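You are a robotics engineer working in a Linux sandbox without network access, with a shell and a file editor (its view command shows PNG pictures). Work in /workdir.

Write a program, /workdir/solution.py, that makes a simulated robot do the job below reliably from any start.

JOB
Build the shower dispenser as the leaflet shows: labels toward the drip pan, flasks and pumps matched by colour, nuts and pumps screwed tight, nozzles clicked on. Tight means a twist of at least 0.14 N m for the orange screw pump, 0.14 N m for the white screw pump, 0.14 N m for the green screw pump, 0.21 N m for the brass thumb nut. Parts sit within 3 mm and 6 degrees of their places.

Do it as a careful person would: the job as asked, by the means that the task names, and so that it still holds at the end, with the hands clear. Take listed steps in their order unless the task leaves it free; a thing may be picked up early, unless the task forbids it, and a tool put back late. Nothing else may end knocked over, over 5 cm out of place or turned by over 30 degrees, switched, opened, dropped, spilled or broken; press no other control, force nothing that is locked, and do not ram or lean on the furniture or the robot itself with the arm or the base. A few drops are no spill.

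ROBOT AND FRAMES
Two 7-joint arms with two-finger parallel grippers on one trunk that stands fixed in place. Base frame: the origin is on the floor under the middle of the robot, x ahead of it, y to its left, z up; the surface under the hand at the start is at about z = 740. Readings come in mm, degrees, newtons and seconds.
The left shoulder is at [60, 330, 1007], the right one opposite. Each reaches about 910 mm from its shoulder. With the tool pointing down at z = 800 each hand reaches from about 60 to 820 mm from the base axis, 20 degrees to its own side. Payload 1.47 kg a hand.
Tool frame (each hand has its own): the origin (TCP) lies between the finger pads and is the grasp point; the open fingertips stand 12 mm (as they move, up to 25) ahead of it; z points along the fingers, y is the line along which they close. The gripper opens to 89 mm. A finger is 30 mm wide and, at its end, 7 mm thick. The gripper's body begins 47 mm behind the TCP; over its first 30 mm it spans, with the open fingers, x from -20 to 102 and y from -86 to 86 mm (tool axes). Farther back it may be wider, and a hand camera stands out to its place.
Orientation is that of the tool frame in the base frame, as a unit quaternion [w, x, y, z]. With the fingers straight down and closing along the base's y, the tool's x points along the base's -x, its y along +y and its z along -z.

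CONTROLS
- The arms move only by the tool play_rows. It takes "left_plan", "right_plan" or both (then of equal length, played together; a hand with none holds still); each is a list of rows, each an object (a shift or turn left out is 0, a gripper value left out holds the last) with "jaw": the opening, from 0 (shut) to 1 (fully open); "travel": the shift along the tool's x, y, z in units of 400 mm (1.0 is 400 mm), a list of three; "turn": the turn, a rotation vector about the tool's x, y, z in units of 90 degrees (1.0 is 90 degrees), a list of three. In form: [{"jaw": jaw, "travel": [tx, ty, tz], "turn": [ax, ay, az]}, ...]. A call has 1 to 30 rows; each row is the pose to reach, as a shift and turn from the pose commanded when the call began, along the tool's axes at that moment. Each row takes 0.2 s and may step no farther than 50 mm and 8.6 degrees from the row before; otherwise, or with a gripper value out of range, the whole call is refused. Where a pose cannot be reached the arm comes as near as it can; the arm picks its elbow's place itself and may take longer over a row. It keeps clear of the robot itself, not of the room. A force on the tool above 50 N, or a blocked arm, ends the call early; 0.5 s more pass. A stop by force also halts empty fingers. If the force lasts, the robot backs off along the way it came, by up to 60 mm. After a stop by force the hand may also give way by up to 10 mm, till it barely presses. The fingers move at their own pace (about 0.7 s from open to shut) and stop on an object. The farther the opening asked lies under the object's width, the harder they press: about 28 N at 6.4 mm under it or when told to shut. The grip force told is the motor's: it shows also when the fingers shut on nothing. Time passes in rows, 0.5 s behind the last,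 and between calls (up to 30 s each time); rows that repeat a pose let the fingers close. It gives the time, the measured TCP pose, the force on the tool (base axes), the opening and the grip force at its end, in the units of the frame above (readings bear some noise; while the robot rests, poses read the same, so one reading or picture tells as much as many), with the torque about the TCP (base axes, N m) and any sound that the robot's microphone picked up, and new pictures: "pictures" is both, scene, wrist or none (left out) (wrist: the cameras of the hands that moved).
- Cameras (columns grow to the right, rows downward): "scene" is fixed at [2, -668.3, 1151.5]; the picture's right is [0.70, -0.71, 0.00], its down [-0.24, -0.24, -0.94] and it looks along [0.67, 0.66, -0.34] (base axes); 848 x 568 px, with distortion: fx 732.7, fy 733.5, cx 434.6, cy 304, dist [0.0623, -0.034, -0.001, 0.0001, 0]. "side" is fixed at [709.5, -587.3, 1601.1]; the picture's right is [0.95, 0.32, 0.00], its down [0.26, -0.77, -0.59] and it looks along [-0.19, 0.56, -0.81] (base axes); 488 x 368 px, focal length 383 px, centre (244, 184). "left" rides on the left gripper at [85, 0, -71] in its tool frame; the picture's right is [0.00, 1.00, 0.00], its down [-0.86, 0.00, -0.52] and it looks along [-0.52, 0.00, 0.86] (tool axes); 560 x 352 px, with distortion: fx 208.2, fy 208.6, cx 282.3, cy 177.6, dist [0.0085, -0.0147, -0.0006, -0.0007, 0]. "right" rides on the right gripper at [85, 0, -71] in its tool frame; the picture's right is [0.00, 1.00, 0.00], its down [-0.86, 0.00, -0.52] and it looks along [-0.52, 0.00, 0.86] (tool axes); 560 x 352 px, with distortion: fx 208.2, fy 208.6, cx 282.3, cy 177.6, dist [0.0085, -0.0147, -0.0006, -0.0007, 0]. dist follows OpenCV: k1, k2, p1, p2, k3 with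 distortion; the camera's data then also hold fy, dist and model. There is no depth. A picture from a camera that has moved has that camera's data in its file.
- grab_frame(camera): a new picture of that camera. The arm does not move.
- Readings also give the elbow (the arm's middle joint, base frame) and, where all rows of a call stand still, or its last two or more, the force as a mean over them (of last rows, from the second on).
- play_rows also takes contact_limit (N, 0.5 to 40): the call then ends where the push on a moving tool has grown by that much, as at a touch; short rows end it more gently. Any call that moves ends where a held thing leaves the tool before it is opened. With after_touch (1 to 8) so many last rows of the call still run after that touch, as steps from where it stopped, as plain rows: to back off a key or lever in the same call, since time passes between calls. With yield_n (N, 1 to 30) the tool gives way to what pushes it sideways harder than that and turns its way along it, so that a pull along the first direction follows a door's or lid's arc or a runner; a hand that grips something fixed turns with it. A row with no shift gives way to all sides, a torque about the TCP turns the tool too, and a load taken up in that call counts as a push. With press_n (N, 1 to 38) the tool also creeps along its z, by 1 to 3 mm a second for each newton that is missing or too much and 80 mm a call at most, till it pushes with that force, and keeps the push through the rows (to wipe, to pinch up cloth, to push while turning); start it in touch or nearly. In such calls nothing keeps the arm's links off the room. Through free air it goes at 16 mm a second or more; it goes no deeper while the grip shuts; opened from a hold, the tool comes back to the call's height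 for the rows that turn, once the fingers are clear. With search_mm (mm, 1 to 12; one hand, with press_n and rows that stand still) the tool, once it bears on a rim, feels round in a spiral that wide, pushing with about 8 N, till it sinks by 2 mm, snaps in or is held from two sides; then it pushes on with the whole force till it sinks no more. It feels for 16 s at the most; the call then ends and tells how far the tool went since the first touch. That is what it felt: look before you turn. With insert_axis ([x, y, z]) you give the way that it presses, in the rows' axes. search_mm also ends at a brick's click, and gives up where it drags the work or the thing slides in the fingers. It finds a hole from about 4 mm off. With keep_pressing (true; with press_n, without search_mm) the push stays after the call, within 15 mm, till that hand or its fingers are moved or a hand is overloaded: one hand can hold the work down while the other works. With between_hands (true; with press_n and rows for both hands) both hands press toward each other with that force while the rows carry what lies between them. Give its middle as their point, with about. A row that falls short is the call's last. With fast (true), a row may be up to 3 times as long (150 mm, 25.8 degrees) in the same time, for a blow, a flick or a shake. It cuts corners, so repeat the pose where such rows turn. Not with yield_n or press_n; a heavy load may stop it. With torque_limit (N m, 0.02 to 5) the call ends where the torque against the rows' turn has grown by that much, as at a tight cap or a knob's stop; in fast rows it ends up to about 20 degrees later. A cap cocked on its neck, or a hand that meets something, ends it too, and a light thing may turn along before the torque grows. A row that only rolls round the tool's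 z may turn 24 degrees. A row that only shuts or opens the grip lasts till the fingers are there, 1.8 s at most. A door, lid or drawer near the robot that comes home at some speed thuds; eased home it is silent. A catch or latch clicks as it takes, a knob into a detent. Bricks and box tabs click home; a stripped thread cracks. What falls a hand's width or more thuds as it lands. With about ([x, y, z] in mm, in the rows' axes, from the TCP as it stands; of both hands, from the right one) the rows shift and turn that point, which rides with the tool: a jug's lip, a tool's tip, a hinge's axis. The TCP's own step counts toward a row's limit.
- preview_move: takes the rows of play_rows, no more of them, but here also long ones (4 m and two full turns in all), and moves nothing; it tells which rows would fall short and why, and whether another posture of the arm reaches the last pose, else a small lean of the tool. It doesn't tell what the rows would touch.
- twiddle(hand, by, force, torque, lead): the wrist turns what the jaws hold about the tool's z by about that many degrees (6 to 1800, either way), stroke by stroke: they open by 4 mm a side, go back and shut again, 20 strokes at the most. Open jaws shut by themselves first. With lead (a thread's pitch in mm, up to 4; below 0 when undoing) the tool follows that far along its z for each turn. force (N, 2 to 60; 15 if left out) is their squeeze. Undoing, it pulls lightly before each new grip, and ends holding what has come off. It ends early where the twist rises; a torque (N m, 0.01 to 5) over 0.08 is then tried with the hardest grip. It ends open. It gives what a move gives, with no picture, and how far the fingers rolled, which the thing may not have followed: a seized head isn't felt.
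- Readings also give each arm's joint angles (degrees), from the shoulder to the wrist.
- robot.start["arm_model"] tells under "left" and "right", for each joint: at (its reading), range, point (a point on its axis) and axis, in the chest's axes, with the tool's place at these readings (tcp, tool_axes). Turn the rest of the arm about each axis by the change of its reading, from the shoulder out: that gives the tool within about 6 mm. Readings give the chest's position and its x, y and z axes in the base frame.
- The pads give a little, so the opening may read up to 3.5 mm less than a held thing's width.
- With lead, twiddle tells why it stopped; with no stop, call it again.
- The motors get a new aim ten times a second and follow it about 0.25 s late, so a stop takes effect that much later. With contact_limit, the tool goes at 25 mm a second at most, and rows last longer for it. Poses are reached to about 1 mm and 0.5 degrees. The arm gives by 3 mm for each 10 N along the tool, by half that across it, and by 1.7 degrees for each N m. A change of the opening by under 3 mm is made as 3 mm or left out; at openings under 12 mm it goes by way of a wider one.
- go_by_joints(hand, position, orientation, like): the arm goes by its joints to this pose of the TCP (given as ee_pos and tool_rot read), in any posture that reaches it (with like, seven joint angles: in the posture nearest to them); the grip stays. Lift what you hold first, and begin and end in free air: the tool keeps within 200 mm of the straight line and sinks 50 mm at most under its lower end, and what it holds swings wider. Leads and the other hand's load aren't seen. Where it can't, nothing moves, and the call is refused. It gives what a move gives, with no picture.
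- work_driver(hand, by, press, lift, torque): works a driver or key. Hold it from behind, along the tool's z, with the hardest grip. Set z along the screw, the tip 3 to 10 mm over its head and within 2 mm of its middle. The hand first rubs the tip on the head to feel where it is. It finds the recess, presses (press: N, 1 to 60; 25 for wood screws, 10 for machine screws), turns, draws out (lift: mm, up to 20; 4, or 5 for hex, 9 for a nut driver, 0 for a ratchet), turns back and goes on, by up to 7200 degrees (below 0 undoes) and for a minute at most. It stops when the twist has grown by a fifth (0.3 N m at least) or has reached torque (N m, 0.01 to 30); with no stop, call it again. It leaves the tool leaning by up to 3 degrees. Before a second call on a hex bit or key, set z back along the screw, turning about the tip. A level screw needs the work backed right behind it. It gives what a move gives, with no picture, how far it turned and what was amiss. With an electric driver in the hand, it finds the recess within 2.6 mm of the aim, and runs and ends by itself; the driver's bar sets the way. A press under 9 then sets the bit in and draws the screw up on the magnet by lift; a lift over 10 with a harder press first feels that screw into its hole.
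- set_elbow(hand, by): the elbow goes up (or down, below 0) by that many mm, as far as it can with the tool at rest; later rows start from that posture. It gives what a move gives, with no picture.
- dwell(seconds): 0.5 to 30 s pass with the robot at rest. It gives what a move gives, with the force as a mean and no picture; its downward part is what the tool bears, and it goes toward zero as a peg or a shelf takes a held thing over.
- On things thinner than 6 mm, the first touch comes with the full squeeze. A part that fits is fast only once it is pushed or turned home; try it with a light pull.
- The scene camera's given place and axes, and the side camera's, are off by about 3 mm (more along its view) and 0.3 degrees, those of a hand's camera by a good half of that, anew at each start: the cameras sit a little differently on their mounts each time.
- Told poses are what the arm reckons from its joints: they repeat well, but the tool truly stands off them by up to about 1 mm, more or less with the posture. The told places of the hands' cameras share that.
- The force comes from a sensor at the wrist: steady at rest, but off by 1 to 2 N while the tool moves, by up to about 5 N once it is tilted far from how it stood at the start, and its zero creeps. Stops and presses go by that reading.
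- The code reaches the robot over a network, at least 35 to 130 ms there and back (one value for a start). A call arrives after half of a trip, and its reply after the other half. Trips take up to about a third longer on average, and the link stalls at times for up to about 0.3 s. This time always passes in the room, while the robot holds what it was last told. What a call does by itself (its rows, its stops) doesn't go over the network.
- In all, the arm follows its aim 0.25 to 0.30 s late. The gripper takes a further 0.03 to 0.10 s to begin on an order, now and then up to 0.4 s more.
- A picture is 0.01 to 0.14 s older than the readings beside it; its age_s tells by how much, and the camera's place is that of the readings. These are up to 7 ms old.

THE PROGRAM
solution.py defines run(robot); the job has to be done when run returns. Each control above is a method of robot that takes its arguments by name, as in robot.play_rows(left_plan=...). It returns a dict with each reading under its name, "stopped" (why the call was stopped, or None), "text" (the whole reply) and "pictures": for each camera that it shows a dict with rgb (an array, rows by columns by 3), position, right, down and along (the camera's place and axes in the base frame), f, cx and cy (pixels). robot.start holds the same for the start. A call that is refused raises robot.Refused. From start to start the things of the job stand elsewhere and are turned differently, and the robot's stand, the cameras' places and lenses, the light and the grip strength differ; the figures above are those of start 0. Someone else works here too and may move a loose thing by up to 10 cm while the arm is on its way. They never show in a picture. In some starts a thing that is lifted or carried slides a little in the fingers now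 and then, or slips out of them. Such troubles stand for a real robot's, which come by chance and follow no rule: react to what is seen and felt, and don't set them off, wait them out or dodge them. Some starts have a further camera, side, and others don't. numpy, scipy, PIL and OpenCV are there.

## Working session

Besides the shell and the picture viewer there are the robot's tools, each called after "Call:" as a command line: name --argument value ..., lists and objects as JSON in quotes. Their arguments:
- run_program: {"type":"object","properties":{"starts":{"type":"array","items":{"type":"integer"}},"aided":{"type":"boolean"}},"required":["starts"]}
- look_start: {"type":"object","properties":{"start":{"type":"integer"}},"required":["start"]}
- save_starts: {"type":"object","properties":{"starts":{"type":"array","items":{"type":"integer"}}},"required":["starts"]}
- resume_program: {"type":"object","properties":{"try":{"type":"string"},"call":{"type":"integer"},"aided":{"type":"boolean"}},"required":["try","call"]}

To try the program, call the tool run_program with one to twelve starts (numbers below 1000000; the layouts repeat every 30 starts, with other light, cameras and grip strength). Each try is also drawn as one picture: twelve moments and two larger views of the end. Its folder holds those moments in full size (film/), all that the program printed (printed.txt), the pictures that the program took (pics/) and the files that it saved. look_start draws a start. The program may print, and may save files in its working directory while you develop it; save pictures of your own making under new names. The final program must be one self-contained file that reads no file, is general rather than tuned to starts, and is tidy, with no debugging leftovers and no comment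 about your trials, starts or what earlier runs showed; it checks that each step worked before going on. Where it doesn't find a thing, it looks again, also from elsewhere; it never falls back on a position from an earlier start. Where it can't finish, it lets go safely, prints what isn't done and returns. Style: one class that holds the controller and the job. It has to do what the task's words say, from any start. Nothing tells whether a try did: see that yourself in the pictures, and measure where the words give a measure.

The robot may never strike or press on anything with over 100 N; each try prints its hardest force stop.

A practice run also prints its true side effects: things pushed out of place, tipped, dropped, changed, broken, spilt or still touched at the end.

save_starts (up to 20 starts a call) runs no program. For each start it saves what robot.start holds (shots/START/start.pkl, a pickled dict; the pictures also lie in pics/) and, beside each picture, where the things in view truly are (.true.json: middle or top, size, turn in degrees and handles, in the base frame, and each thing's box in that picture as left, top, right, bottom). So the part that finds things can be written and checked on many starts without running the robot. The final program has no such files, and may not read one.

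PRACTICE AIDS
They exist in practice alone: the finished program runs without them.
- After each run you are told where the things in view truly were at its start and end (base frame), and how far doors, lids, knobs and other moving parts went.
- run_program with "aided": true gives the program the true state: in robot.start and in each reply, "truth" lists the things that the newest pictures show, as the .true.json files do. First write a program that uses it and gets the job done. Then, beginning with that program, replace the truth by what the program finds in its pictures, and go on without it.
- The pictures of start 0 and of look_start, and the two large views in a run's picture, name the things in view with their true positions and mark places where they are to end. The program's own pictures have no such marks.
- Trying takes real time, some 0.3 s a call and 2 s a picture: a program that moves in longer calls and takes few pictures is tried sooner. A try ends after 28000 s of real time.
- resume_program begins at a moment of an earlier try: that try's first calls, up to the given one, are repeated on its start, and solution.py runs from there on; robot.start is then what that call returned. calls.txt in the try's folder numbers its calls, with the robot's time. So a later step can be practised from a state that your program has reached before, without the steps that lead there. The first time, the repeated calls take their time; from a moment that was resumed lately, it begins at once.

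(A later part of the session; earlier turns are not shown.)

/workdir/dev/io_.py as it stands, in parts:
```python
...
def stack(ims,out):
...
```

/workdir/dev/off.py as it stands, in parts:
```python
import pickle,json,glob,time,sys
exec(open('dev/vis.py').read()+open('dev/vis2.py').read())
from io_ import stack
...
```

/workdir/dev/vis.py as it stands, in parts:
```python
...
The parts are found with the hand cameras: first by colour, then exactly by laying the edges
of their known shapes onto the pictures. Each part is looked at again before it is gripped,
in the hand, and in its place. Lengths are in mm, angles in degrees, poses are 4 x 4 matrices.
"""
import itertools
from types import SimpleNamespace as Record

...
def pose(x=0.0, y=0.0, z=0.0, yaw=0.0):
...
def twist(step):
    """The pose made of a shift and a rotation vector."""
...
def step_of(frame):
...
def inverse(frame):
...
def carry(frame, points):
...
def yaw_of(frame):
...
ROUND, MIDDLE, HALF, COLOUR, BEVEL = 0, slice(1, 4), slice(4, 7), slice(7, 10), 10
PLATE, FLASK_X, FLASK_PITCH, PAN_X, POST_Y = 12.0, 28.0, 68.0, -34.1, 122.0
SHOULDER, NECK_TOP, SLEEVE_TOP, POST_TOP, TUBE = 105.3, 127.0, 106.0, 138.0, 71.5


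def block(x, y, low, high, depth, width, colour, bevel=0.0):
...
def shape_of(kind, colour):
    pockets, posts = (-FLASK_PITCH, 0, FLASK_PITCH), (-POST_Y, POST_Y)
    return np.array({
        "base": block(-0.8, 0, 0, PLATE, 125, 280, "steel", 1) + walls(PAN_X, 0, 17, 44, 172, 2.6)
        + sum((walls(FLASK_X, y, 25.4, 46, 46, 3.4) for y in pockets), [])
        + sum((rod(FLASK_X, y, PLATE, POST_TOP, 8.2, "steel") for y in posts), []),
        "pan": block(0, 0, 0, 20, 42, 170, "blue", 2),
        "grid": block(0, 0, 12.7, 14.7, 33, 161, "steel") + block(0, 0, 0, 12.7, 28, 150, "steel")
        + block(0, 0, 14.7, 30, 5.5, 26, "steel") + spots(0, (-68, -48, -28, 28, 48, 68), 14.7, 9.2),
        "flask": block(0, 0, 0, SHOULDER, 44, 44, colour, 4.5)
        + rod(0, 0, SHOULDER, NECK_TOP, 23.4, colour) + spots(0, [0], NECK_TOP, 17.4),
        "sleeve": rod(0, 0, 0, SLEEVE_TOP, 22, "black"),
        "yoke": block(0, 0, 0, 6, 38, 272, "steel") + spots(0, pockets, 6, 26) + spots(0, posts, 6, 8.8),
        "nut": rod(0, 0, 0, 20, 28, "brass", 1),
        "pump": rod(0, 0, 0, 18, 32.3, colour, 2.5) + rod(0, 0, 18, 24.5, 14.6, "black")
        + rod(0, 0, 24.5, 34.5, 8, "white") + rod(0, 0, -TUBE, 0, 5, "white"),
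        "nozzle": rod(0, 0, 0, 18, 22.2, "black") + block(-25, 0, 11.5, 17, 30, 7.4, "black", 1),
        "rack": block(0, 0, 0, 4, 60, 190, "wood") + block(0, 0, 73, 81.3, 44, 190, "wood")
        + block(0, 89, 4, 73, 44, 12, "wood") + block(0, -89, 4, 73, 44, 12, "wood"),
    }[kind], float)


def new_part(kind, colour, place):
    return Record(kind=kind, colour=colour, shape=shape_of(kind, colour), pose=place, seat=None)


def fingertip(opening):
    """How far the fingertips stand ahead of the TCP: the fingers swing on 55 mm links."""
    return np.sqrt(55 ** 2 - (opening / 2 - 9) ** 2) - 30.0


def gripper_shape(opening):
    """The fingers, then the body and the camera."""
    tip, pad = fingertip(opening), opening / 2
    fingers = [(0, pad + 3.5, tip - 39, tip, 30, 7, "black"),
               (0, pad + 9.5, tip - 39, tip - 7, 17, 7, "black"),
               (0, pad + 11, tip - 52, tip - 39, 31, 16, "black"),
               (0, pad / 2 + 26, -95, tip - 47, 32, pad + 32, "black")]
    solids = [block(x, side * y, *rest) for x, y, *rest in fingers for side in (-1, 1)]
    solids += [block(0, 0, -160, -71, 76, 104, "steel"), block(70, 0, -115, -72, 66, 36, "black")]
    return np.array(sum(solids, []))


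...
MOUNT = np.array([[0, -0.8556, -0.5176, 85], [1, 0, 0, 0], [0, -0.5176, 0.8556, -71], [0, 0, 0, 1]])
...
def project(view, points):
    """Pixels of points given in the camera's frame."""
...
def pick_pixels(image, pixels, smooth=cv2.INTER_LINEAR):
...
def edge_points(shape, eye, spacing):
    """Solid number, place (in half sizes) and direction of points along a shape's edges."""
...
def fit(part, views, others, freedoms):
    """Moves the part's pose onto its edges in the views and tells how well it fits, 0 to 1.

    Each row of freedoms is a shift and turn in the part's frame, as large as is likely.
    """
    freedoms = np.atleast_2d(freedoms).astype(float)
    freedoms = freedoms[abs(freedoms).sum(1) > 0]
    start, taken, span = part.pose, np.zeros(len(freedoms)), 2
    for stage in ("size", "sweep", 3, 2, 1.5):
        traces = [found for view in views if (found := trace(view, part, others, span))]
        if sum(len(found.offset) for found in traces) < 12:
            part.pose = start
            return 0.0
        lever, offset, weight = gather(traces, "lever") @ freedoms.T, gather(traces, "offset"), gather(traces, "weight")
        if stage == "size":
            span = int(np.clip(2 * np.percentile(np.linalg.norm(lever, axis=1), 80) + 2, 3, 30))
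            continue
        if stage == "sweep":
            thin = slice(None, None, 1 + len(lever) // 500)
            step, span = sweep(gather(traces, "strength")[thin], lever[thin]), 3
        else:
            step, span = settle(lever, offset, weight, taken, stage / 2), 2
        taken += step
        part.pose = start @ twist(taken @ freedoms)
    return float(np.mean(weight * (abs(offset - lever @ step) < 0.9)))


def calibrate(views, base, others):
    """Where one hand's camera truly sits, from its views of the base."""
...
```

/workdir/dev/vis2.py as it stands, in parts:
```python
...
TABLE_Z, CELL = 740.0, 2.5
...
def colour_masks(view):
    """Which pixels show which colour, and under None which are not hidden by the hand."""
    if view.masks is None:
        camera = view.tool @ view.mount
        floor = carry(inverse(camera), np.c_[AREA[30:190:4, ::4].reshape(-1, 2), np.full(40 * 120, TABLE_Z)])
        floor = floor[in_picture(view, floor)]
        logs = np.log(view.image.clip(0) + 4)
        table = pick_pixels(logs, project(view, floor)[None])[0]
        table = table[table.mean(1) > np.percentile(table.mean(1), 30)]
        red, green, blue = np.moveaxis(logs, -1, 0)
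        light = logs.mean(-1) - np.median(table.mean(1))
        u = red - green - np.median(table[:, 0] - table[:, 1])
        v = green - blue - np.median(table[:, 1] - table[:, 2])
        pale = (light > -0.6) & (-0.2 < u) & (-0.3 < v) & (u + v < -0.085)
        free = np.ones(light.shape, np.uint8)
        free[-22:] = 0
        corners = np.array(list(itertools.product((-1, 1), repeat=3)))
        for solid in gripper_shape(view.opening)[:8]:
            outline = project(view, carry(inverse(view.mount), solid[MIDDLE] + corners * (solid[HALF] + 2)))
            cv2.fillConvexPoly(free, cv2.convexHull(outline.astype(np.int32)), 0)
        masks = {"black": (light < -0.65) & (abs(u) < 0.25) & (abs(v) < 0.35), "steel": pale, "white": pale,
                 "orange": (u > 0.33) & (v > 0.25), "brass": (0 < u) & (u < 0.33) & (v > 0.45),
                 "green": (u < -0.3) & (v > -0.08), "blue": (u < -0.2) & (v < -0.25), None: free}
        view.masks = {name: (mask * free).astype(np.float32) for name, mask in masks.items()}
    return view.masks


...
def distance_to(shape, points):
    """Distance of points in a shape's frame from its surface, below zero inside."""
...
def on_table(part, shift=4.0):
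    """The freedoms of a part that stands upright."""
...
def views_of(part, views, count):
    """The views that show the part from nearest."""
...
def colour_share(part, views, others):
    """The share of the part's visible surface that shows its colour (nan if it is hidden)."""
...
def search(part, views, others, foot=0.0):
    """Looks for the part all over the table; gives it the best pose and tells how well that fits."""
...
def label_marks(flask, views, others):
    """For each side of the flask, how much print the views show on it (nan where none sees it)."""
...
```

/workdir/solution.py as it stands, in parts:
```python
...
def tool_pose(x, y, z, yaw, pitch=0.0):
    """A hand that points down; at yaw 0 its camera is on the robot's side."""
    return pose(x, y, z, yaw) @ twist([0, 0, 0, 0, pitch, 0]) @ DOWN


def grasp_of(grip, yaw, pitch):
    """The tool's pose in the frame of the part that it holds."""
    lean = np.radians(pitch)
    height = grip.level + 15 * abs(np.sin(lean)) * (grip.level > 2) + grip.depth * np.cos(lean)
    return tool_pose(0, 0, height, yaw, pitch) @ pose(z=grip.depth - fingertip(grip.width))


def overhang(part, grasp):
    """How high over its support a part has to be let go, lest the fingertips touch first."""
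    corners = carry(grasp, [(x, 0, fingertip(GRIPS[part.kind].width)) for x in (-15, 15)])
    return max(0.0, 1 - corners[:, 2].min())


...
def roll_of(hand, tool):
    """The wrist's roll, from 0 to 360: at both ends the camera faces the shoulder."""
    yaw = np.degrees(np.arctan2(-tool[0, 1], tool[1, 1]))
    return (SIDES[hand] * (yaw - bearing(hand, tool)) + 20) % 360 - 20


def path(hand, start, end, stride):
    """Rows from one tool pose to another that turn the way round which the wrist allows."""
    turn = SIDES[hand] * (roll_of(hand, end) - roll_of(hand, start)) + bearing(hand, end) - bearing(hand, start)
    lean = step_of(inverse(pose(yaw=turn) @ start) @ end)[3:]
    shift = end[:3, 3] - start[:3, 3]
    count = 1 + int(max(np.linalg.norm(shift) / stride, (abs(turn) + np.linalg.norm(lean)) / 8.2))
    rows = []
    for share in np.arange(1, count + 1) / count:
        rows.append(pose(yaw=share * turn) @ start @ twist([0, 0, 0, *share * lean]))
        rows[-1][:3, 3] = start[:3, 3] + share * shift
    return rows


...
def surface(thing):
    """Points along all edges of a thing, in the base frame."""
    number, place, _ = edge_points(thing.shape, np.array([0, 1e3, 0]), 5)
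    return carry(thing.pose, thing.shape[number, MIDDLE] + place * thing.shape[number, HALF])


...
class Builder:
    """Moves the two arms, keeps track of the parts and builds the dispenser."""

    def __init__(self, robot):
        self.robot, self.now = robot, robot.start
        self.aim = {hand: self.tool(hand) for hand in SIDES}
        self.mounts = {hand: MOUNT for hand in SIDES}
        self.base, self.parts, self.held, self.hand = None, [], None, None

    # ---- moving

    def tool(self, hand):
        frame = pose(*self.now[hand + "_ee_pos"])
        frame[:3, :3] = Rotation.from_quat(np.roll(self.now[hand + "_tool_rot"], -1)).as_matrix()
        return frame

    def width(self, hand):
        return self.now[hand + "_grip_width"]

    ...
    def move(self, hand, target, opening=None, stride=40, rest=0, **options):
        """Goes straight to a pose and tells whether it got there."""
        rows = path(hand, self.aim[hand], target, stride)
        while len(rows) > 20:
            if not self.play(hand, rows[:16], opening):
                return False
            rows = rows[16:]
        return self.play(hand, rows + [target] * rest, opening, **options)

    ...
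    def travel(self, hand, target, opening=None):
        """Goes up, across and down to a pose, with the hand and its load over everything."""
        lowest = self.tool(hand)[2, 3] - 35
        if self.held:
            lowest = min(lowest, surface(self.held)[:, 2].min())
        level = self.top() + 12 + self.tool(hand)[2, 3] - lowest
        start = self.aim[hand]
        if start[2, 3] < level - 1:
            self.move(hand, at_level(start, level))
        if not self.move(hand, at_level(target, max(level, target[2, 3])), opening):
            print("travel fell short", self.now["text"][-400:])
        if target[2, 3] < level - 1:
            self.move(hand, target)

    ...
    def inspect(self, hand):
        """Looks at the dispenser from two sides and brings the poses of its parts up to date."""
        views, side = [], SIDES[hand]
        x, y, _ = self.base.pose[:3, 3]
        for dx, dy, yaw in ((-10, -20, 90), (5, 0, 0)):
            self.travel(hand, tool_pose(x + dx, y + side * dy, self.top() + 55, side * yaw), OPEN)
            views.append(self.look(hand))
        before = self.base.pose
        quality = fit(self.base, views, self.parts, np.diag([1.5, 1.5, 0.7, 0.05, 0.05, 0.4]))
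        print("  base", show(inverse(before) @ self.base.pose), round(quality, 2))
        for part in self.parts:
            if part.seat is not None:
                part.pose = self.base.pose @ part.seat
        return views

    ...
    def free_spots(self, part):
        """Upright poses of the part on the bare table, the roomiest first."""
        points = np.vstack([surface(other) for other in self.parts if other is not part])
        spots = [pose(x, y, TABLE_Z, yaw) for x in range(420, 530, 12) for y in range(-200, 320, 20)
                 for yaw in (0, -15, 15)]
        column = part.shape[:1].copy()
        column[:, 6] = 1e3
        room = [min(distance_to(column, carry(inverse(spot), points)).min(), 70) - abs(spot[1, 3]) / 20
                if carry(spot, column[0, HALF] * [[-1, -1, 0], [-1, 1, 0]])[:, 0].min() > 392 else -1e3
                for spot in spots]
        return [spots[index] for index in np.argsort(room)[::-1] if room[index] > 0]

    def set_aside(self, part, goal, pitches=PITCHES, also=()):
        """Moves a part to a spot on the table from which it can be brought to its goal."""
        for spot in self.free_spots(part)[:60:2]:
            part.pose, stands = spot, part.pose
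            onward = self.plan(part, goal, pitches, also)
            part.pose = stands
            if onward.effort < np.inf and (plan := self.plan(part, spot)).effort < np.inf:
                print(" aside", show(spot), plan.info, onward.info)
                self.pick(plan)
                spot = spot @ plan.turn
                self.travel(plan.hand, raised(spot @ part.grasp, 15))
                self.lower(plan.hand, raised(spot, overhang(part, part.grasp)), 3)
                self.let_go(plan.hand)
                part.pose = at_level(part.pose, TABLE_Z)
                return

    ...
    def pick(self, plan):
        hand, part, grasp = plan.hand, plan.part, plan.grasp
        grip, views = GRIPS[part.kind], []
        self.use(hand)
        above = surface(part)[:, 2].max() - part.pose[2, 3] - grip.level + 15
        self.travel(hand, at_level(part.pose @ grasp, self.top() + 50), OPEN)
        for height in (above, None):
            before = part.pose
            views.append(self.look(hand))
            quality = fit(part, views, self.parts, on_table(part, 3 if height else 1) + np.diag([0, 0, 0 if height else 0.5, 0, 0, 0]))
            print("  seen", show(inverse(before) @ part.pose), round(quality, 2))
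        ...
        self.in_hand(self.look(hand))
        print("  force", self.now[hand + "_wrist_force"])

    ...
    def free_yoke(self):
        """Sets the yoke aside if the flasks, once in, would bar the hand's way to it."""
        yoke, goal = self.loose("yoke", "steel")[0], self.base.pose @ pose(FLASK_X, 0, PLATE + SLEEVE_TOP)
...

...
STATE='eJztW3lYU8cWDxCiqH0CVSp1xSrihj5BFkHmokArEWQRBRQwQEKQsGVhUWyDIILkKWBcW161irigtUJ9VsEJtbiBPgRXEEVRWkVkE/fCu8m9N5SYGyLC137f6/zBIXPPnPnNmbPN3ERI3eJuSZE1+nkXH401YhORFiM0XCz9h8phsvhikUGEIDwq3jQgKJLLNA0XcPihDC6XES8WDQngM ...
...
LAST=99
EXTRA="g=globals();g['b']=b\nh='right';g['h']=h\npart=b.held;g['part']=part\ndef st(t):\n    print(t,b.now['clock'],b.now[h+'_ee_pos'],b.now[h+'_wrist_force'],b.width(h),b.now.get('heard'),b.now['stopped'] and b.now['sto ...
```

View /workdir/v/a.png

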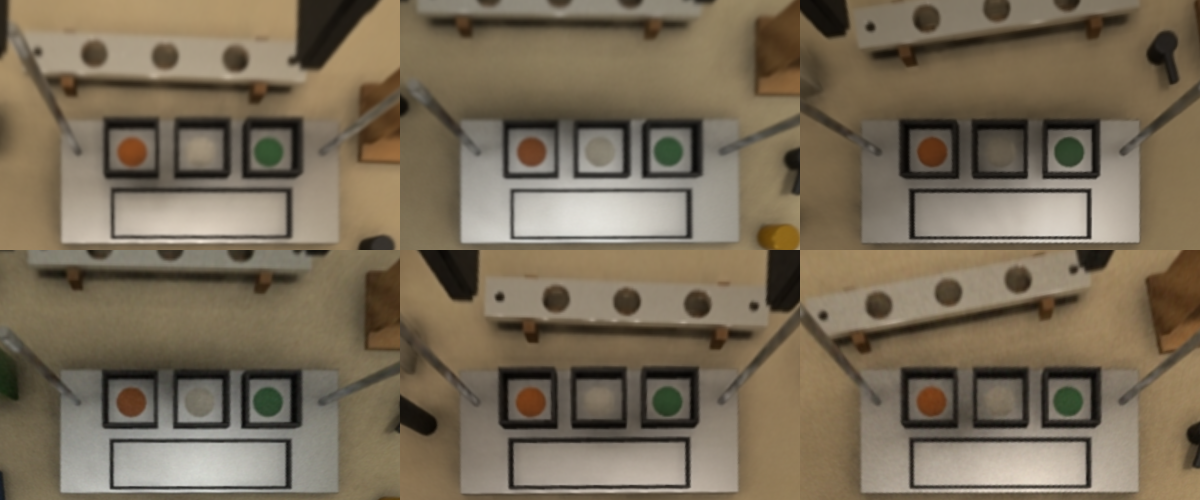

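```bash
cd /workdir && cp dev/job.py dev/job_old.py && python3 - <<'EOF'
import re
s=open('dev/vis.py').read()
s=s.replace('''    return Record(kind=kind, colour=colour, shape=shape_of(kind, colour), pose=place, seat=None)''','''    name = f"the {colour} {kind}" if kind in ("flask", "pump") else f"the {kind}"
    return Record(kind=kind, colour=colour, name=name, shape=shape_of(kind, colour), pose=place,
                  seat=None, lost=False, tried=[])''')
s=s.replace('''SHOULDER, NECK_TOP, SLEEVE_TOP, POST_TOP, TUBE = 105.3, 127.0, 106.0, 138.0, 71.5
''','''SHOULDER, NECK_TOP, SLEEVE_TOP, POST_TOP, TUBE = 105.3, 127.0, 106.0, 138.0, 71.5
POCKETS = (FLASK_PITCH, 0, -FLASK_PITCH)
''')
s=s.replace('''    pockets, posts = (-FLASK_PITCH, 0, FLASK_PITCH), (-POST_Y, POST_Y)
''','''    posts = (-POST_Y, POST_Y)
''').replace('for y in pockets), [])','for y in POCKETS), [])').replace('spots(0, pockets,','spots(0, POCKETS,')
s=s.replace('''def fingertip(opening):''','''def corners_of(shape):
    return shape[:, None, MIDDLE] + shape[:, None, HALF] * list(itertools.product((-1, 1), repeat=3))


def middle_of(part):
    return carry(part.pose, part.shape[0, MIDDLE])


def fingertip(opening):''')
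s=s.replace('''def gripper_shape(opening):''','''@functools.lru_cache(64)
def gripper_shape(opening):''').replace('import itertools\n','import functools\nimport itertools\n')
s=s.replace('''    start, taken, span = part.pose''','''    start, taken, span = part.pose''')
open('dev/vis.py','w').write(s)
s=open('dev/vis2.py').read()
s=s.replace('''        corners = np.array(list(itertools.product((-1, 1), repeat=3)))
        for solid in gripper_shape(view.opening)[:8]:
            outline = project(view, carry(inverse(view.mount), solid[MIDDLE] + corners * (solid[HALF] + 2)))
''','''        fingers = gripper_shape(view.opening)[:8].copy()
        fingers[:, HALF] += 2
        for outline in project(view, carry(inverse(view.mount), corners_of(fingers))):
''')
s+='''

def pocket_colours(base, views):
    """Which flask belongs in which pocket, by the coloured dots on the pockets' floors."""
    dot = np.stack(np.meshgrid(np.arange(-10, 11, 2), np.arange(-10, 11, 2), [PLATE]), -1).reshape(1, -1, 3)

    def shown(colour, y):
        points = carry(base.pose @ pose(FLASK_X, y), dot)
        return sum(pick_pixels(colour_masks(view)[colour],
                               project(view, carry(inverse(view.tool @ view.mount), points))).mean()
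                   for view in views_of(base, views, 4)) * (colour != "white")

    order = max(itertools.permutations(("orange", "white", "green")),
                key=lambda colours: sum(map(shown, colours, POCKETS)))
    return dict(zip(order, POCKETS))
'''
open('dev/vis2.py','w').write(s)
EOF
cat > dev/job.py <<'EOF'


# --------------------------------------------------------------------------- grips and reach

SIDES = {"left": 1, "right": -1}
DOWN = np.diag([-1.0, 1.0, -1.0, 1.0])
OPEN, ROLLS = 88.7, (15, 300)
ANY_YAW, PITCHES = range(0, 360, 15), (0, -8, 8, -15, 15, -20, 20, -25, 25, -30, 30, -36, 36)
# Per kind: the width that is gripped, the lowest level of the fingertips, how far behind the tips
# the part's axis passes, the yaws of the hand, the turn that leaves the part looking the same,
# how far above its place the part meets the rim of what takes it, and how far above its place
# it stops before it is screwed or pressed home.
GRIPS = {
    "pan": Record(width=42, level=8, depth=8, yaws=(90, 270), period=180, entry=5, rest=0),
    "grid": Record(width=5.5, level=19, depth=6, yaws=(90, 270), period=180, entry=17, rest=0),
    "flask": Record(width=44, level=72, depth=18, yaws=(0, 90, 180, 270), period=360, entry=14, rest=0),
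    "sleeve": Record(width=22, level=72, depth=18, yaws=ANY_YAW, period=15, entry=126, rest=0),
    "yoke": Record(width=38, level=1.2, depth=4, yaws=(90, 270), period=180, entry=21, rest=0),
    "nut": Record(width=28, level=4, depth=8, yaws=ANY_YAW, period=15, entry=14, rest=8),
    "pump": Record(width=32, level=3, depth=8, yaws=ANY_YAW, period=15, entry=12, rest=6.5),
    "nozzle": Record(width=22, level=3, depth=8, yaws=(0, 180), period=360, entry=10, rest=5),
}
THREADS = {"nut": Record(lead=1.4, torque=0.34, turns=9), "pump": Record(lead=3.0, torque=0.24, turns=5)}
PECKS = [(0, 0, 0), (1, 0, 0), (-1, 0, 0), (0, 1, 0), (0, -1, 0), (0, 0, 0.4), (0, 0, -0.4),
         (1.3, 1.3, 0), (-1.3, -1.3, 0), (1.3, -1.3, 0), (-1.3, 1.3, 0)]
PROBES = [(0, 4), (0, 0), (2, 0), (-2, 0), (0, -2), (0, 2), (2.2, 2.2), (-2.2, -2.2), (2.2, -2.2), (-2.2, 2.2)]
LEAFLET = np.array([(800 + 0.5 * z, y, TABLE_Z + z) for y in range(-200, 201, 20) for z in range(0, 271, 15)])


def tool_pose(x, y, z, yaw, pitch=0.0):
    """A hand that points down; at yaw 0 its camera is on the robot's side."""
    return pose(x, y, z, yaw) @ twist([0, 0, 0, 0, pitch, 0]) @ DOWN


def grasp_of(grip, yaw, pitch):
    """The tool's pose in the frame of the part that it holds."""
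    lean = np.radians(pitch)
    height = grip.level + 15 * abs(np.sin(lean)) * (grip.level > 2) + grip.depth * np.cos(lean)
    return tool_pose(0, 0, height, yaw, pitch) @ pose(z=grip.depth - fingertip(grip.width))


def lowest(tool, opening):
    return carry(tool, corners_of(gripper_shape(opening)))[..., 2].min()


def overhang(grip, grasp):
    """How high over its support a part has to be let go, lest the fingertips touch first."""
    gap = lowest(grasp, grip.width)
    return 0.0 if gap > 0.5 else 3 - gap


def to_wrist(hand, tool):
    return tool[:3, 3] - 247 * tool[:3, 2] - [60, 330 * SIDES[hand], 1007]


def spare_reach(hand, tool):
    x, y, z = to_wrist(hand, tool) @ tool[:3, :3]
    return 649 - np.hypot(np.hypot(x, y) - 76, z)


def bearing(hand, tool):
    x, y, _ = to_wrist(hand, tool)
    return np.degrees(np.arctan2(y, x))


def heading(tool):
    return np.degrees(np.arctan2(-tool[0, 1], tool[1, 1]))


def roll_of(hand, tool):
    """The wrist's roll, from 0 to 360: at both ends the camera faces the shoulder."""
    return (SIDES[hand] * (heading(tool) - bearing(hand, tool)) + 20) % 360 - 20


def path(hand, start, end, stride):
    """Rows from one tool pose to another that turn the way round which the wrist allows."""
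    turn = SIDES[hand] * (roll_of(hand, end) - roll_of(hand, start)) + bearing(hand, end) - bearing(hand, start)
    lean = step_of(inverse(pose(yaw=turn) @ start) @ end)[3:]
    shift = end[:3, 3] - start[:3, 3]
    count = 1 + int(max(np.linalg.norm(shift) / stride, (abs(turn) + np.linalg.norm(lean)) / 8.2))
    rows = []
    for share in np.arange(1, count + 1) / count:
        rows.append(pose(yaw=share * turn) @ start @ twist([0, 0, 0, *share * lean]))
        rows[-1][:3, 3] = start[:3, 3] + share * shift
    return rows


def raised(frame, height):
    return pose(z=height) @ frame


def at_level(frame, level):
    return raised(frame, level - frame[2, 3])


def surface(thing):
    """Points along all edges of a thing, in the base frame."""
    number, place, _ = edge_points(thing.shape, np.array([0, 1e3, 0]), 5)
    return carry(thing.pose, thing.shape[number, MIDDLE] + place * thing.shape[number, HALF])


def clearance(tool, opening, points):
    points = points[np.linalg.norm(points - tool[:3, 3], axis=1) < 170]
    return distance_to(gripper_shape(opening), carry(inverse(tool), points)).min(initial=50)


def effort_of(hand, tool, opening, points, level):
    """How awkward a tool pose is; infinite if the hand can't come down to it from the level."""
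    spare = min(spare_reach(hand, tool), spare_reach(hand, at_level(tool, level)))
    roll = roll_of(hand, tool)
    if spare < 5 or not ROLLS[0] < roll < ROLLS[1] or lowest(tool, opening) < TABLE_Z + 0.5:
        return np.inf
    gap = clearance(tool, opening, points)
    return 12 / min(gap, 15) + 20 / min(spare, 40) + abs(roll - 50) / 200 if gap > 1.5 else np.inf


def gap_between(first, second):
    """The distance between two poses, and the angle between them."""
    step = step_of(inverse(first) @ second)
    return np.linalg.norm(step[:3]), np.linalg.norm(step[3:])


# -------------------------------------------------------------------------------- the job

ATTEMPTS, FAIR_FIT, FAIR_SHARE, PRINTED = 12, 0.33, 0.22, 0.022
LOOSE_PARTS = [("flask", "orange"), ("flask", "green"), *[("sleeve", "black")] * 2, ("pan", "blue"),
               ("yoke", "steel"), ("grid", "steel"), ("flask", "white"), *[("nut", "brass")] * 2,
               ("pump", "orange"), ("pump", "green"), ("pump", "white"), *[("nozzle", "black")] * 3]


class Builder:
    """Moves the two arms, keeps track of the parts and builds the dispenser.

    One hand works at a time. Whatever goes amiss raises a RuntimeError; the step is then taken
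    up again, after what is held has been put back and what is lost has been found.
    """

    def __init__(self, robot):
        self.robot, self.now = robot, robot.start
        self.aim = {hand: self.tool(hand) for hand in SIDES}
        self.mounts = {hand: MOUNT for hand in SIDES}
        self.base = new_part("base", "black", np.eye(4))
        self.parts, self.pockets = [], {}
        self.hand, self.sighted_by, self.held = "right", None, None
        self.rounds = 0

    # ---- moving

    def tool(self, hand=None):
        hand = hand or self.hand
        frame = pose(*self.now[hand + "_ee_pos"])
        frame[:3, :3] = Rotation.from_quat(np.roll(self.now[hand + "_tool_rot"], -1)).as_matrix()
        return frame

    def width(self):
        return self.now[self.hand + "_grip_width"]

    def rows(self, poses):
        steps = [step_of(inverse(self.aim[self.hand]) @ frame) for frame in poses]
        return [{"travel": (step[:3] / 400).tolist(), "turn": (step[3:] / 90).tolist()} for step in steps]

    def play(self, poses, opening=None, **options):
        """Plays tool poses as rows, keeps track of the commanded pose and tells whether it is reached."""
        rows = self.rows(poses)
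        if opening is not None:
            rows[0]["jaw"] = float(np.clip(opening / OPEN, 0, 1))
        self.now = self.robot.play_rows(**{self.hand + "_plan": rows}, **options)
        miss = step_of(inverse(poses[-1]) @ self.tool())
        arrived = (not self.now["stopped"] and "press_n" not in options
                   and np.linalg.norm(miss[:3]) < 4 and np.linalg.norm(miss[3:]) < 2)
        self.aim[self.hand] = poses[-1] @ twist(miss * (0.15 if arrived else 1))
        if self.now.get("heard"): note("heard", self.now["heard"], self.tool()[:3, 3])  # dev
        if part := self.held:
            part.pose = self.tool() @ inverse(part.grasp)
            if self.width() < 1.5:
                self.held, part.lost = None, True
                note("SLIP from", show(part.origin), "at", show(part.pose), "to", show(poses[-1] @ inverse(part.grasp)), self.now["stopped"])  # dev
                raise RuntimeError(f"{part.name} slipped out of the fingers")
        return arrived

    def move(self, target, opening=None, stride=40, rest=0, **options):
        """Goes straight to a pose and tells whether it got there."""
        rows = path(self.hand, self.aim[self.hand], target, stride)
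        while len(rows) > 20:
            if not self.play(rows[:16], opening, **options):
                return False
            rows = rows[16:]
        return self.play(rows + [target] * rest, opening, **options)

    def go(self, target, opening=None, **options):
        """Goes to a pose through what should be free air."""
        if not self.move(target, opening, **options):
            note("short", show(target), show(self.tool()), self.now[self.hand + "_joint angles"], extra(self.now))  # dev
            if self.now["stopped"] or not self.move(target, opening, **options):
                raise RuntimeError(f"the {self.hand} hand did not get where it should")

    def top(self):
        return max([surface(part)[:, 2].max() for part in self.parts if part is not self.held and not part.lost]
                   + [TABLE_Z + POST_TOP])

    def travel(self, target, opening=None):
        """Goes up, across and down to a pose, with the hand and its load over everything."""
        start = self.aim[self.hand]
        outline = corners_of(gripper_shape(20)).reshape(-1, 3)
        if self.held:
            outline = np.vstack([outline, carry(inverse(self.tool()), surface(self.held))])
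        depth = max((outline @ -row[2, :3]).max() for row in [start] + path(self.hand, start, target, 40))
        level = self.top() + depth + (12 if self.held else 20)
        if start[2, 3] < level - 1:
            self.go(at_level(start, level))
        self.go(at_level(target, max(level, target[2, 3])), opening)
        if target[2, 3] < level - 1:
            self.go(target, contact_limit=8)

    def reaches(self, poses):
        """Whether the arm could pass through the poses."""
        poses = [self.aim[self.hand]] + poses
        rows = sum((path(self.hand, *leg, 1e3)[::-7][::-1] for leg in zip(poses, poses[1:])), [])
        reply = self.robot.preview_move(**{self.hand + "_plan": self.rows(rows)})
        if "would fall short: row" in reply["text"]: note("preview", reply["text"][:150])  # dev
        return "would fall short: row" not in reply["text"]

    def grip(self, opening):
        self.play([self.aim[self.hand]] * 2, opening)

    def raise_elbow(self):
        """An elbow that has swung far out leaves the shoulder no room to turn."""
        if abs(self.now[self.hand + "_joint angles"][2]) > 35:
            self.now = self.robot.set_elbow(hand=self.hand, by=200)

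    def park(self):
        side = SIDES[self.hand]
        self.travel(tool_pose(400, 400 * side, 1100, 40 * side))

    def switch(self, hand):
        if hand != self.hand:
            self.park()
            self.hand = hand
        self.raise_elbow()

    # ---- looking

    def look(self):
        self.play([self.aim[self.hand]] * 2, pictures="wrist")
        lens, tool = self.now["pictures"][self.hand], self.tool()
        axes = np.transpose([lens["right"], lens["down"], lens["along"]])
        tool[:3, :3] = Rotation.from_matrix(axes @ MOUNT[:3, :3].T).as_matrix()
        image = cv2.GaussianBlur(np.asarray(lens["rgb"], np.float32), (0, 0), 0.6)
        return Record(image=image, lens=lens, tool=tool, mount=self.mounts[self.hand], hand=self.hand,
                      opening=self.width(), masks=None, layers={})

    def known(self):
        return [part for part in self.parts if not part.lost]

    def tour(self):
        """Views of the whole table, by both hands."""
        views = []
        for hand, side in SIDES.items():
            self.switch(hand)
            for x, y, z, yaw in ((470, 290, 1000, 15), (620, 290, 1000, 15), (590, 280, 980, 90),
                                 (570, 40, 950, 90), (540, 20, 950, 180), (580, 10, 950, 0)):
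                self.travel(tool_pose(x, side * y, max(z, self.top() + 50), side * yaw), OPEN)
                views.append(self.look())
                self.raise_elbow()
        return views

    def look_around(self, part):
        """Views of a part from up to four sides, from nearer if it is not lost."""
        self.rounds += 1
        middle, views, level = middle_of(part), [], self.top() + 50
        points = np.vstack([LEAFLET] + [surface(other) for other in self.known()])
        if part.lost:
            middle[2] = TABLE_Z
        for hand in sorted(SIDES, key=lambda name: name != self.hand):
            tools = []
            for yaw in yaw_of(part.pose) + 37 * self.rounds + np.arange(0, 360, 90):
                for height in [level] if part.lost else [*np.arange(middle[2] + 90, level, 30), level]:
                    back = 0.5 * (height + 71 - middle[2]) - 85
                    tool = pose(*middle[:2], 0, yaw) @ tool_pose(-back, 0, height, 0)
                    if effort_of(hand, tool, OPEN, points, level) < np.inf and clearance(tool, OPEN, points) > 20:
                        tools.append(tool)
                        break
            if tools and len(views) < 3:
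                self.switch(hand)
                for tool in sorted(tools, key=lambda frame: roll_of(hand, frame)):
                    if self.reaches([at_level(tool, level), tool]):
                        self.travel(tool, OPEN)
                        views.append(self.look())
        return views

    def sees(self, part, views, freedoms):
        """Fits the part to the views and tells whether it is really there."""
        before = part.pose
        quality = fit(part, views, self.known(), freedoms)
        share = colour_share(part, views, self.known())
        note(" see", part.kind, len(views), show(inverse(before) @ part.pose), f"q{quality:.2f} s{share:.2f}")  # dev
        if quality > FAIR_FIT and not share < FAIR_SHARE:
            return True
        part.pose = before
        return False

    def read_label(self, flask, views):
        """Turns the flask's frame to its label, or else to a side that no view shows."""
        marks = label_marks(flask, views, self.known())
        note(" label", np.round(marks * 100, 1))  # dev
        flask.pose = flask.pose @ pose(yaw=90 * np.argmax(np.nan_to_num(marks, nan=PRINTED)))
        return (marks > PRINTED).any()

    def survey(self):
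        """Finds the base and all loose parts, and how the cameras sit on the hands."""
        views = self.tour()
        if search(self.base, views, []) < FAIR_FIT:
            raise RuntimeError("the base is not to be seen")
        self.parts = [self.base]
        self.adjust_cameras(views)
        for kind, colour in LOOSE_PARTS:
            part = new_part(kind, colour, pose(*self.base.pose[:3, 3]))
            part.lost = search(part, views, self.known(), {"yoke": 16, "pump": 81.3}.get(kind, 0)) < 0.2
            self.parts.append(part)
        self.adjust_cameras(views)
        self.pockets = pocket_colours(self.base, views)
        for part in self.known()[1:]:
            part.lost = not self.sees(part, views_of(part, views, 4), on_table(part, 2))
            if part.kind == "flask" and not part.lost and not self.read_label(part, views):
                self.read_label(part, views + self.look_around(part))
        first, second = (part.pose[:3, 3] for part in max(
            itertools.combinations(self.loose("pump"), 2), key=lambda pair: gap_between(pair[0].pose, pair[1].pose)))
        self.parts.append(new_part("rack", "wood", pose(
            *(first + second)[:2] / 2, TABLE_Z, np.degrees(np.arctan2(*(first - second)[1::-1])) + 90)))

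    def adjust_cameras(self, views):
        for hand in SIDES:
            self.mounts[hand] = calibrate([view for view in views if view.hand == hand], self.base, self.known())

    def find(self, part):
        """Looks for a lost part near where it was, and then all over the table."""
        part.seat = None
        for views in (lambda: self.look_around(part), self.tour):
            views, guess = views(), part.pose
            found = []
            for foot in {"yoke": (0, 16), "pump": (81.3,)}.get(part.kind, (0,)):
                found.append((search(part, views, self.known(), foot), part.pose))
            quality, part.pose = max(found, key=lambda pair: pair[0])
            note("found", part.name, show(part.pose), round(quality, 2))  # dev
            if quality > 0.2:
                part.lost = False
                near = self.look_around(part)
                if self.sees(part, near, on_table(part, 2)):
                    if part.kind == "flask":
                        self.read_label(part, views + near)
                    return
            part.pose, part.lost = guess, True
        if DEV: raise KeyError("lost")  # dev
        raise RuntimeError(f"{part.name} is not to be found")

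    def inspect(self):
        """Looks at the dispenser from two sides and brings the poses of its parts up to date."""
        views, side = [], SIDES[self.hand]
        x, y, _ = self.base.pose[:3, 3]
        for dx, dy, yaw in ((-10, -20, 90), (5, 0, 0)):
            self.travel(tool_pose(x + dx, y + side * dy, self.top() + 55, side * yaw), OPEN)
            views.append(self.look())
        freedoms = np.diag([1.5, 1.5, 0.7, 0.05, 0.05, 0.4])
        if not self.sees(self.base, views, freedoms):
            search(self.base, views, [])
            if not self.sees(self.base, views, freedoms):
                raise RuntimeError("the base is not to be seen")
        for part in self.parts:
            if part.seat is not None:
                part.pose = self.base.pose @ part.seat
        self.sighted_by = self.hand
        return views

    def in_hand(self, start, freedoms):
        """The held part's pose in the tool's frame as a view shows it, and how well that fits."""
        view, part = self.look(), self.held
        part.pose = view.tool @ start
        quality = fit(part, [view], self.known(), freedoms)
        seen, part.pose = inverse(view.tool) @ part.pose, view.tool @ inverse(part.grasp)
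        return seen, quality

    def mind_slide(self):
        """Allows for how far the held part has slid or turned between the pads."""
        part = self.held
        pads = part.grasp @ pose(z=fingertip(self.width()) - 8)
        along, across, down, middle = pads[:3].T
        freedoms = np.vstack([np.r_[2.5 * along, 0, 0, 0], np.r_[2.5 * down, 0, 0, 0],
                              3 * np.r_[np.radians(np.cross(middle, across)), across],
                              np.diag([0.1, 0.1, 0.1, 0.1, 0.1, 0.1])])
        seen, quality = self.in_hand(part.seen, freedoms)
        slide = inverse(part.seen) @ seen
        shift, turn = gap_between(pads, slide @ pads)
        note(" slide", show(inverse(pads) @ slide @ pads), f"q{quality:.2f}/{part.quality:.2f} w{self.width()}")  # dev
        if quality < 0.5 * part.quality:
            raise RuntimeError(f"{part.name} has shifted in the fingers")
        if shift > 1 or turn > 1.2:
            part.grasp, part.seen = inverse(slide) @ part.grasp, seen

    # ---- planning

    def loose(self, kind, colour=None):
        return [part for part in self.parts if part.kind == kind and colour in (None, part.colour) and part.seat is None]

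    def plans(self, part, goal, pitches=PITCHES, also=()):
        """Hands and grasps that bring the part to the goal, the easiest first."""
        grip, plans, top = GRIPS[part.kind], [], self.top()
        others = [other for other in self.known() + list(also) if other is not part]
        points = np.vstack([LEAFLET] + [surface(other) for other in others])
        foot = top + 12 - corners_of(part.shape)[..., 2].min() * (pitches != [0])
        for pitch, hand in itertools.product(pitches, SIDES):
            cost = abs(pitch) / 10 + 0.7 * (hand != self.hand)
            if len(plans) > 5 and cost + 2.6 > sorted(plan.effort for plan in plans)[5]:
                continue
            grasps = {yaw: grasp_of(grip, yaw, pitch) for yaw in grip.yaws}
            drop = overhang(grip, grasps[grip.yaws[0]])
            pick, place = ({yaw: effort_of(hand, frame @ grasp, grip.width + room, points, max(foot + grasp[2, 3], top + 50))
                            for yaw, grasp in grasps.items()}
                           for frame, room in ((part.pose, 12), (raised(goal, drop), 8)))
            for here in grip.yaws:
                there = min((yaw for yaw in grip.yaws if (yaw - here) % grip.period == 0), key=place.get)
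                effort = cost + pick[here] + place[there] + part.tried.count((hand, pitch, here))
                if effort < np.inf:
                    plans.append(Record(effort=effort, part=part, hand=hand, grasp=grasps[here], key=(hand, pitch, here),
                                        goal=goal @ pose(yaw=there - here), level=max(foot + grasps[here][2, 3], top + 50)))
        return sorted(plans, key=lambda plan: plan.effort)

    def choose(self, plans):
        """The first of the plans whose poses the arm can really reach."""
        for plan in plans[:20]:
            self.switch(plan.hand)
            stops = [frame @ plan.grasp for frame in (plan.part.pose, plan.goal)]
            if self.reaches([frame for stop in stops
                             for frame in (at_level(stop, plan.level), stop, at_level(stop, plan.level))]):
                plan.part.tried.append(plan.key)
                note("plan", plan.key, round(plan.effort, 1))  # dev
                return plan
        return None

    def free_spots(self, part):
        """Upright poses of the part on the bare table, the roomiest first."""
        points = np.vstack([surface(other) for other in self.known() if other is not part])
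        spots = [pose(x, y, TABLE_Z, yaw) for x in range(420, 530, 12) for y in range(-200, 320, 20)
                 for yaw in (0, -15, 15)]
        column = part.shape[:1].copy()
        column[:, 6] = 1e3
        room = [min(distance_to(column, carry(inverse(spot), points)).min(), 70) - abs(spot[1, 3]) / 20
                if carry(spot, corners_of(column))[..., 0].min() > 392 else -1e3 for spot in spots]
        return [spots[index] for index in np.argsort(room)[::-1] if room[index] > 0]

    # ---- handling

    def approach(self, part, grasp):
        """Brings the open fingers round the part, looking at it twice on the way, and shuts them."""
        grip, views = GRIPS[part.kind], []
        above = surface(part)[:, 2].max() + 15 - lowest(part.pose @ grasp, grip.width)
        self.travel(at_level(part.pose @ grasp, self.top() + 50), OPEN)
        for shift in (3, 1.2):
            views.append(self.look())
            if not self.sees(part, views[-1:], on_table(part, shift)):
                part.lost = True
                raise RuntimeError(f"{part.name} is not where it was")
            if len(views) == 1:
                self.go(raised(part.pose @ grasp, above), grip.width + 12, contact_limit=8)
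        fit(part, views, self.known(), on_table(part, 1) + np.diag([0, 0, 0.5, 0, 0, 0]))
        self.move(part.pose @ grasp, contact_limit=6)
        if gap_between(part.pose @ grasp, self.tool())[0] < 3:
            self.grip(0)
        note(" grip", self.width(), show(inverse(part.pose @ grasp) @ self.tool()))  # dev
        if abs(self.width() - grip.width) > 2.5:
            part.lost = True
            self.grip(grip.width + 12)
            raise RuntimeError(f"{part.name} did not come between the fingers")

    def pick(self, plan):
        part = plan.part
        self.approach(part, plan.grasp)
        held = inverse(self.tool()) @ part.pose
        held[1, 3] = inverse(plan.grasp)[1, 3]
        self.held, part.grasp, part.origin = part, inverse(held), part.pose
        part.seen, part.quality = self.in_hand(held, np.diag([1.5, 1.5, 1.5, 1, 1, 1]))
        self.go(raised(self.aim[self.hand], 12), contact_limit=10)

    def let_go(self):
        part, self.held = self.held, None
        self.grip(self.width() + 8)
        self.go(raised(self.aim[self.hand], 45))

    def hover(self, goal, height):
        """Brings the held part over a goal, high enough for a pump's tube."""
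        self.travel(raised(goal @ self.held.grasp, height - corners_of(self.held.shape)[..., 2].min()))
        self.mind_slide()

    def put_down(self, spot):
        part = self.held
        self.hover(spot, 15)
        self.go(at_level(spot @ part.grasp, self.aim[self.hand][2, 3]))
        self.move(raised(spot @ part.grasp, -2), stride=10, contact_limit=4)
        self.let_go()
        part.pose = spot

    def set_aside(self, part, goal, pitches=PITCHES, also=()):
        """Moves a part to a spot on the table from which it can be brought to its goal."""
        for spot in self.free_spots(part)[:60:2]:
            part.pose, stands = spot, part.pose
            onward = self.plans(part, goal, pitches, also)
            part.pose = stands
            if onward and (plan := self.choose(self.plans(part, spot))):
                note("aside", show(spot))  # dev
                self.pick(plan)
                self.put_down(plan.goal)
                return
        raise RuntimeError(f"{part.name} is out of reach")

    def recover(self):
        """Puts back what is still held and finds what is lost."""
        if part := self.held:
            self.go(raised(self.aim[self.hand], 10))
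            part.quality = 0
            self.put_down(part.origin)
            part.lost = True
        for part in self.parts:
            if part.lost:
                self.sighted_by = None
                self.find(part)

    # ---- fitting

    def lower(self, goal, entry, force):
        """Lowers the held part, slowly where it meets the rim, and gives the height that is left."""
        tool = goal @ self.held.grasp
        self.move(raised(tool, entry + 3), rest=1, contact_limit=force + 2)
        if self.play([raised(tool, height) for height in np.arange(entry + 2, max(entry - 8, -3), -1.0)],
                     contact_limit=force):
            self.move(raised(tool, -3), stride=20, contact_limit=7)
        left = step_of(inverse(goal) @ self.held.pose)
        note(" lower", np.round(left, 1), self.now[self.hand + "_wrist_force"])  # dev
        return left[2]

    def back_off(self, goal, entry):
        self.go(at_level(self.aim[self.hand], (goal @ self.held.grasp)[2, 3] + entry + 3), stride=10)

    def insert(self, goal, entry):
        """Lowers the held part into its seat; where it lands on the rim, lifts it and tries beside."""
        for x, y, yaw in PECKS:
            if self.lower(goal @ pose(x, y, 0, yaw), entry, 3.5) < min(entry / 2, 10):
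                return
            self.back_off(goal, entry)
        raise RuntimeError(f"{self.held.name} does not go in")

    def start_on(self, goal, entry):
        """Starts a nut, pump or nozzle on its stud: feels the rim beside it, then where it sinks deeper."""
        heights = {}
        for probe in PROBES:
            heights[probe] = self.lower(goal @ pose(*probe), entry, 8)
            deepest = min(heights, key=heights.get)
            if max(heights.values()) - heights[deepest] > 2.5:
                if deepest != probe:
                    self.back_off(goal, entry)
                    heights[probe] = self.lower(goal @ pose(*deepest), entry, 8)
                if max(heights.values()) - heights[probe] > 2.5:
                    return
            self.back_off(goal, entry)
        raise RuntimeError(f"{self.held.name} does not go on")

    def place(self, plan):
        """Brings a part to its seat, or onto the stud on which it is to be fastened."""
        part, grip = plan.part, GRIPS[plan.part.kind]
        seat = inverse(self.base.pose) @ plan.goal
        if self.sighted_by != self.hand:
            self.inspect()
        self.pick(plan)
        goal = self.base.pose @ seat
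        self.hover(goal, grip.entry + 6)
        self.go(at_level(goal @ part.grasp, self.aim[self.hand][2, 3]))
        if grip.rest:
            self.go(raised(goal @ part.grasp, grip.entry + 4), stride=20, contact_limit=4)
            self.start_on(goal, grip.entry)
        else:
            drop = overhang(grip, plan.grasp)
            self.insert(raised(goal, drop), grip.entry - drop)
        part.seat = raised(seat, grip.rest)
        part.pose, pose_there = part.pose, self.base.pose @ part.seat
        self.let_go()
        part.pose = pose_there

    def tighten(self, part):
        """Screws a nut or pump down until the twist has twice risen to its torque."""
        thread, grip = THREADS[part.kind], GRIPS[part.kind]
        plan = self.choose(self.plans(part, part.pose, [0]))
        if not plan:
            raise RuntimeError(f"{part.name} is out of reach")
        self.approach(part, plan.grasp)
        centre = part.pose[:2, 3]
        floor = (raised(self.base.pose @ part.seat, -grip.rest) @ plan.grasp)[2, 3]
        tight, turned = 0, 0
        while tight < 2 and turned < 360 * thread.turns:
            self.now = self.robot.twiddle(hand=self.hand, by=90 if tight else 720, lead=thread.lead, torque=thread.torque)
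            tight = tight + 1 if "torque asked for" in (self.now["stopped"] or "") else 0
            turned += 90 if tight else 720
            tool = self.aim[self.hand] = self.tool()
            note(" screw", self.now.get("fingers rolled"), tight, np.round(tool[:3, 3] - [*centre, floor], 1), self.now["stopped"] if not tight else "", self.now.get("heard"))  # dev
            self.move(tool_pose(*centre, max(tool[2, 3], floor), heading(tool)), grip.width + 10)
        self.go(raised(self.aim[self.hand], 45))
        if tight < 2:
            raise RuntimeError(f"{part.name} does not get tight")

    def click(self, part):
        """Presses a nozzle home with the shut fingertips."""
        top = raised(self.base.pose @ part.seat, 18 - GRIPS[part.kind].rest)
        tools = [tool_pose(*top[:3, 3], yaw) @ pose(z=-fingertip(0)) for yaw in ANY_YAW]
        _, hand, tool = min(((effort_of(hand, tool, 0, LEAFLET, self.top() + 50) + (hand != self.hand), hand, tool)
                             for hand in SIDES for tool in tools), key=lambda option: option[0])
        self.switch(hand)
        self.travel(raised(tool, 25))
        self.grip(0)
        self.play([raised(tool, height) for height in np.arange(12, -4, -1.0)], contact_limit=4)
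        touch = self.tool()[2, 3] - tool[2, 3]
        self.play([self.aim[hand]] * 10, press_n=36)
        left, snapped = self.tool()[2, 3] - tool[2, 3], "snap" in str(self.now.get("heard"))
        note(" click", round(touch, 1), round(left, 1), snapped)  # dev
        self.move(raised(self.aim[hand], 30))
        self.go(raised(tool, 45))
        if not snapped and left > 1.5:
            raise RuntimeError(f"{part.name} does not click on")

    def confirm(self, part, seat):
        """Checks from several sides that a part sits in its place."""
        part.seat = seat
        self.grip(OPEN)
        views = [self.look()] + self.inspect()
        for _ in range(2):
            place = part.pose = self.base.pose @ seat
            seen = self.sees(part, views, np.diag([1.2, 1.2, 2, 1, 1, 1.5 * (GRIPS[part.kind].period > 15)]))
            shift, turn = gap_between(place, part.pose)
            part.pose = place
            marks = label_marks(part, views, self.known())[0] if part.kind == "flask" else 1
            if part.kind == "flask": note(" label", round(marks * 100, 1))  # dev
            if seen and shift < 2.8 and turn < 4.5 and marks > PRINTED:
                return
            views = self.look_around(part)
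        if DEV: raise KeyError("unconfirmed")  # dev
        part.lost = True
        raise RuntimeError(f"{part.name} does not sit in its place")

    # ---- the steps

    def free_yoke(self):
        """Sets the yoke aside if the flasks, once in, would bar the hand's way to it."""
        yoke, goal = self.loose("yoke")[0], self.base.pose @ pose(FLASK_X, 0, PLATE + SLEEVE_TOP)
        coming = [new_part(kind, colour, self.base.pose @ seat)
                  for kind, colour, seat in self.steps() if kind in ("flask", "sleeve")]
        if not any(plan.effort < 8 for plan in self.plans(yoke, goal, also=coming)):
            self.set_aside(yoke, goal, also=coming)

    def bring(self, kind, colour, seat):
        """Takes the handiest part of a kind to the seat, by way of the table if need be."""
        if kind == "flask" and len(self.loose(kind)) == 3:
            self.free_yoke()
        pitches, parts = [0] if kind == "nut" else PITCHES, self.loose(kind, colour)
        for _ in range(2):
            goal = self.base.pose @ seat
            plans = sum((self.plans(part, goal, pitches) for part in parts), [])
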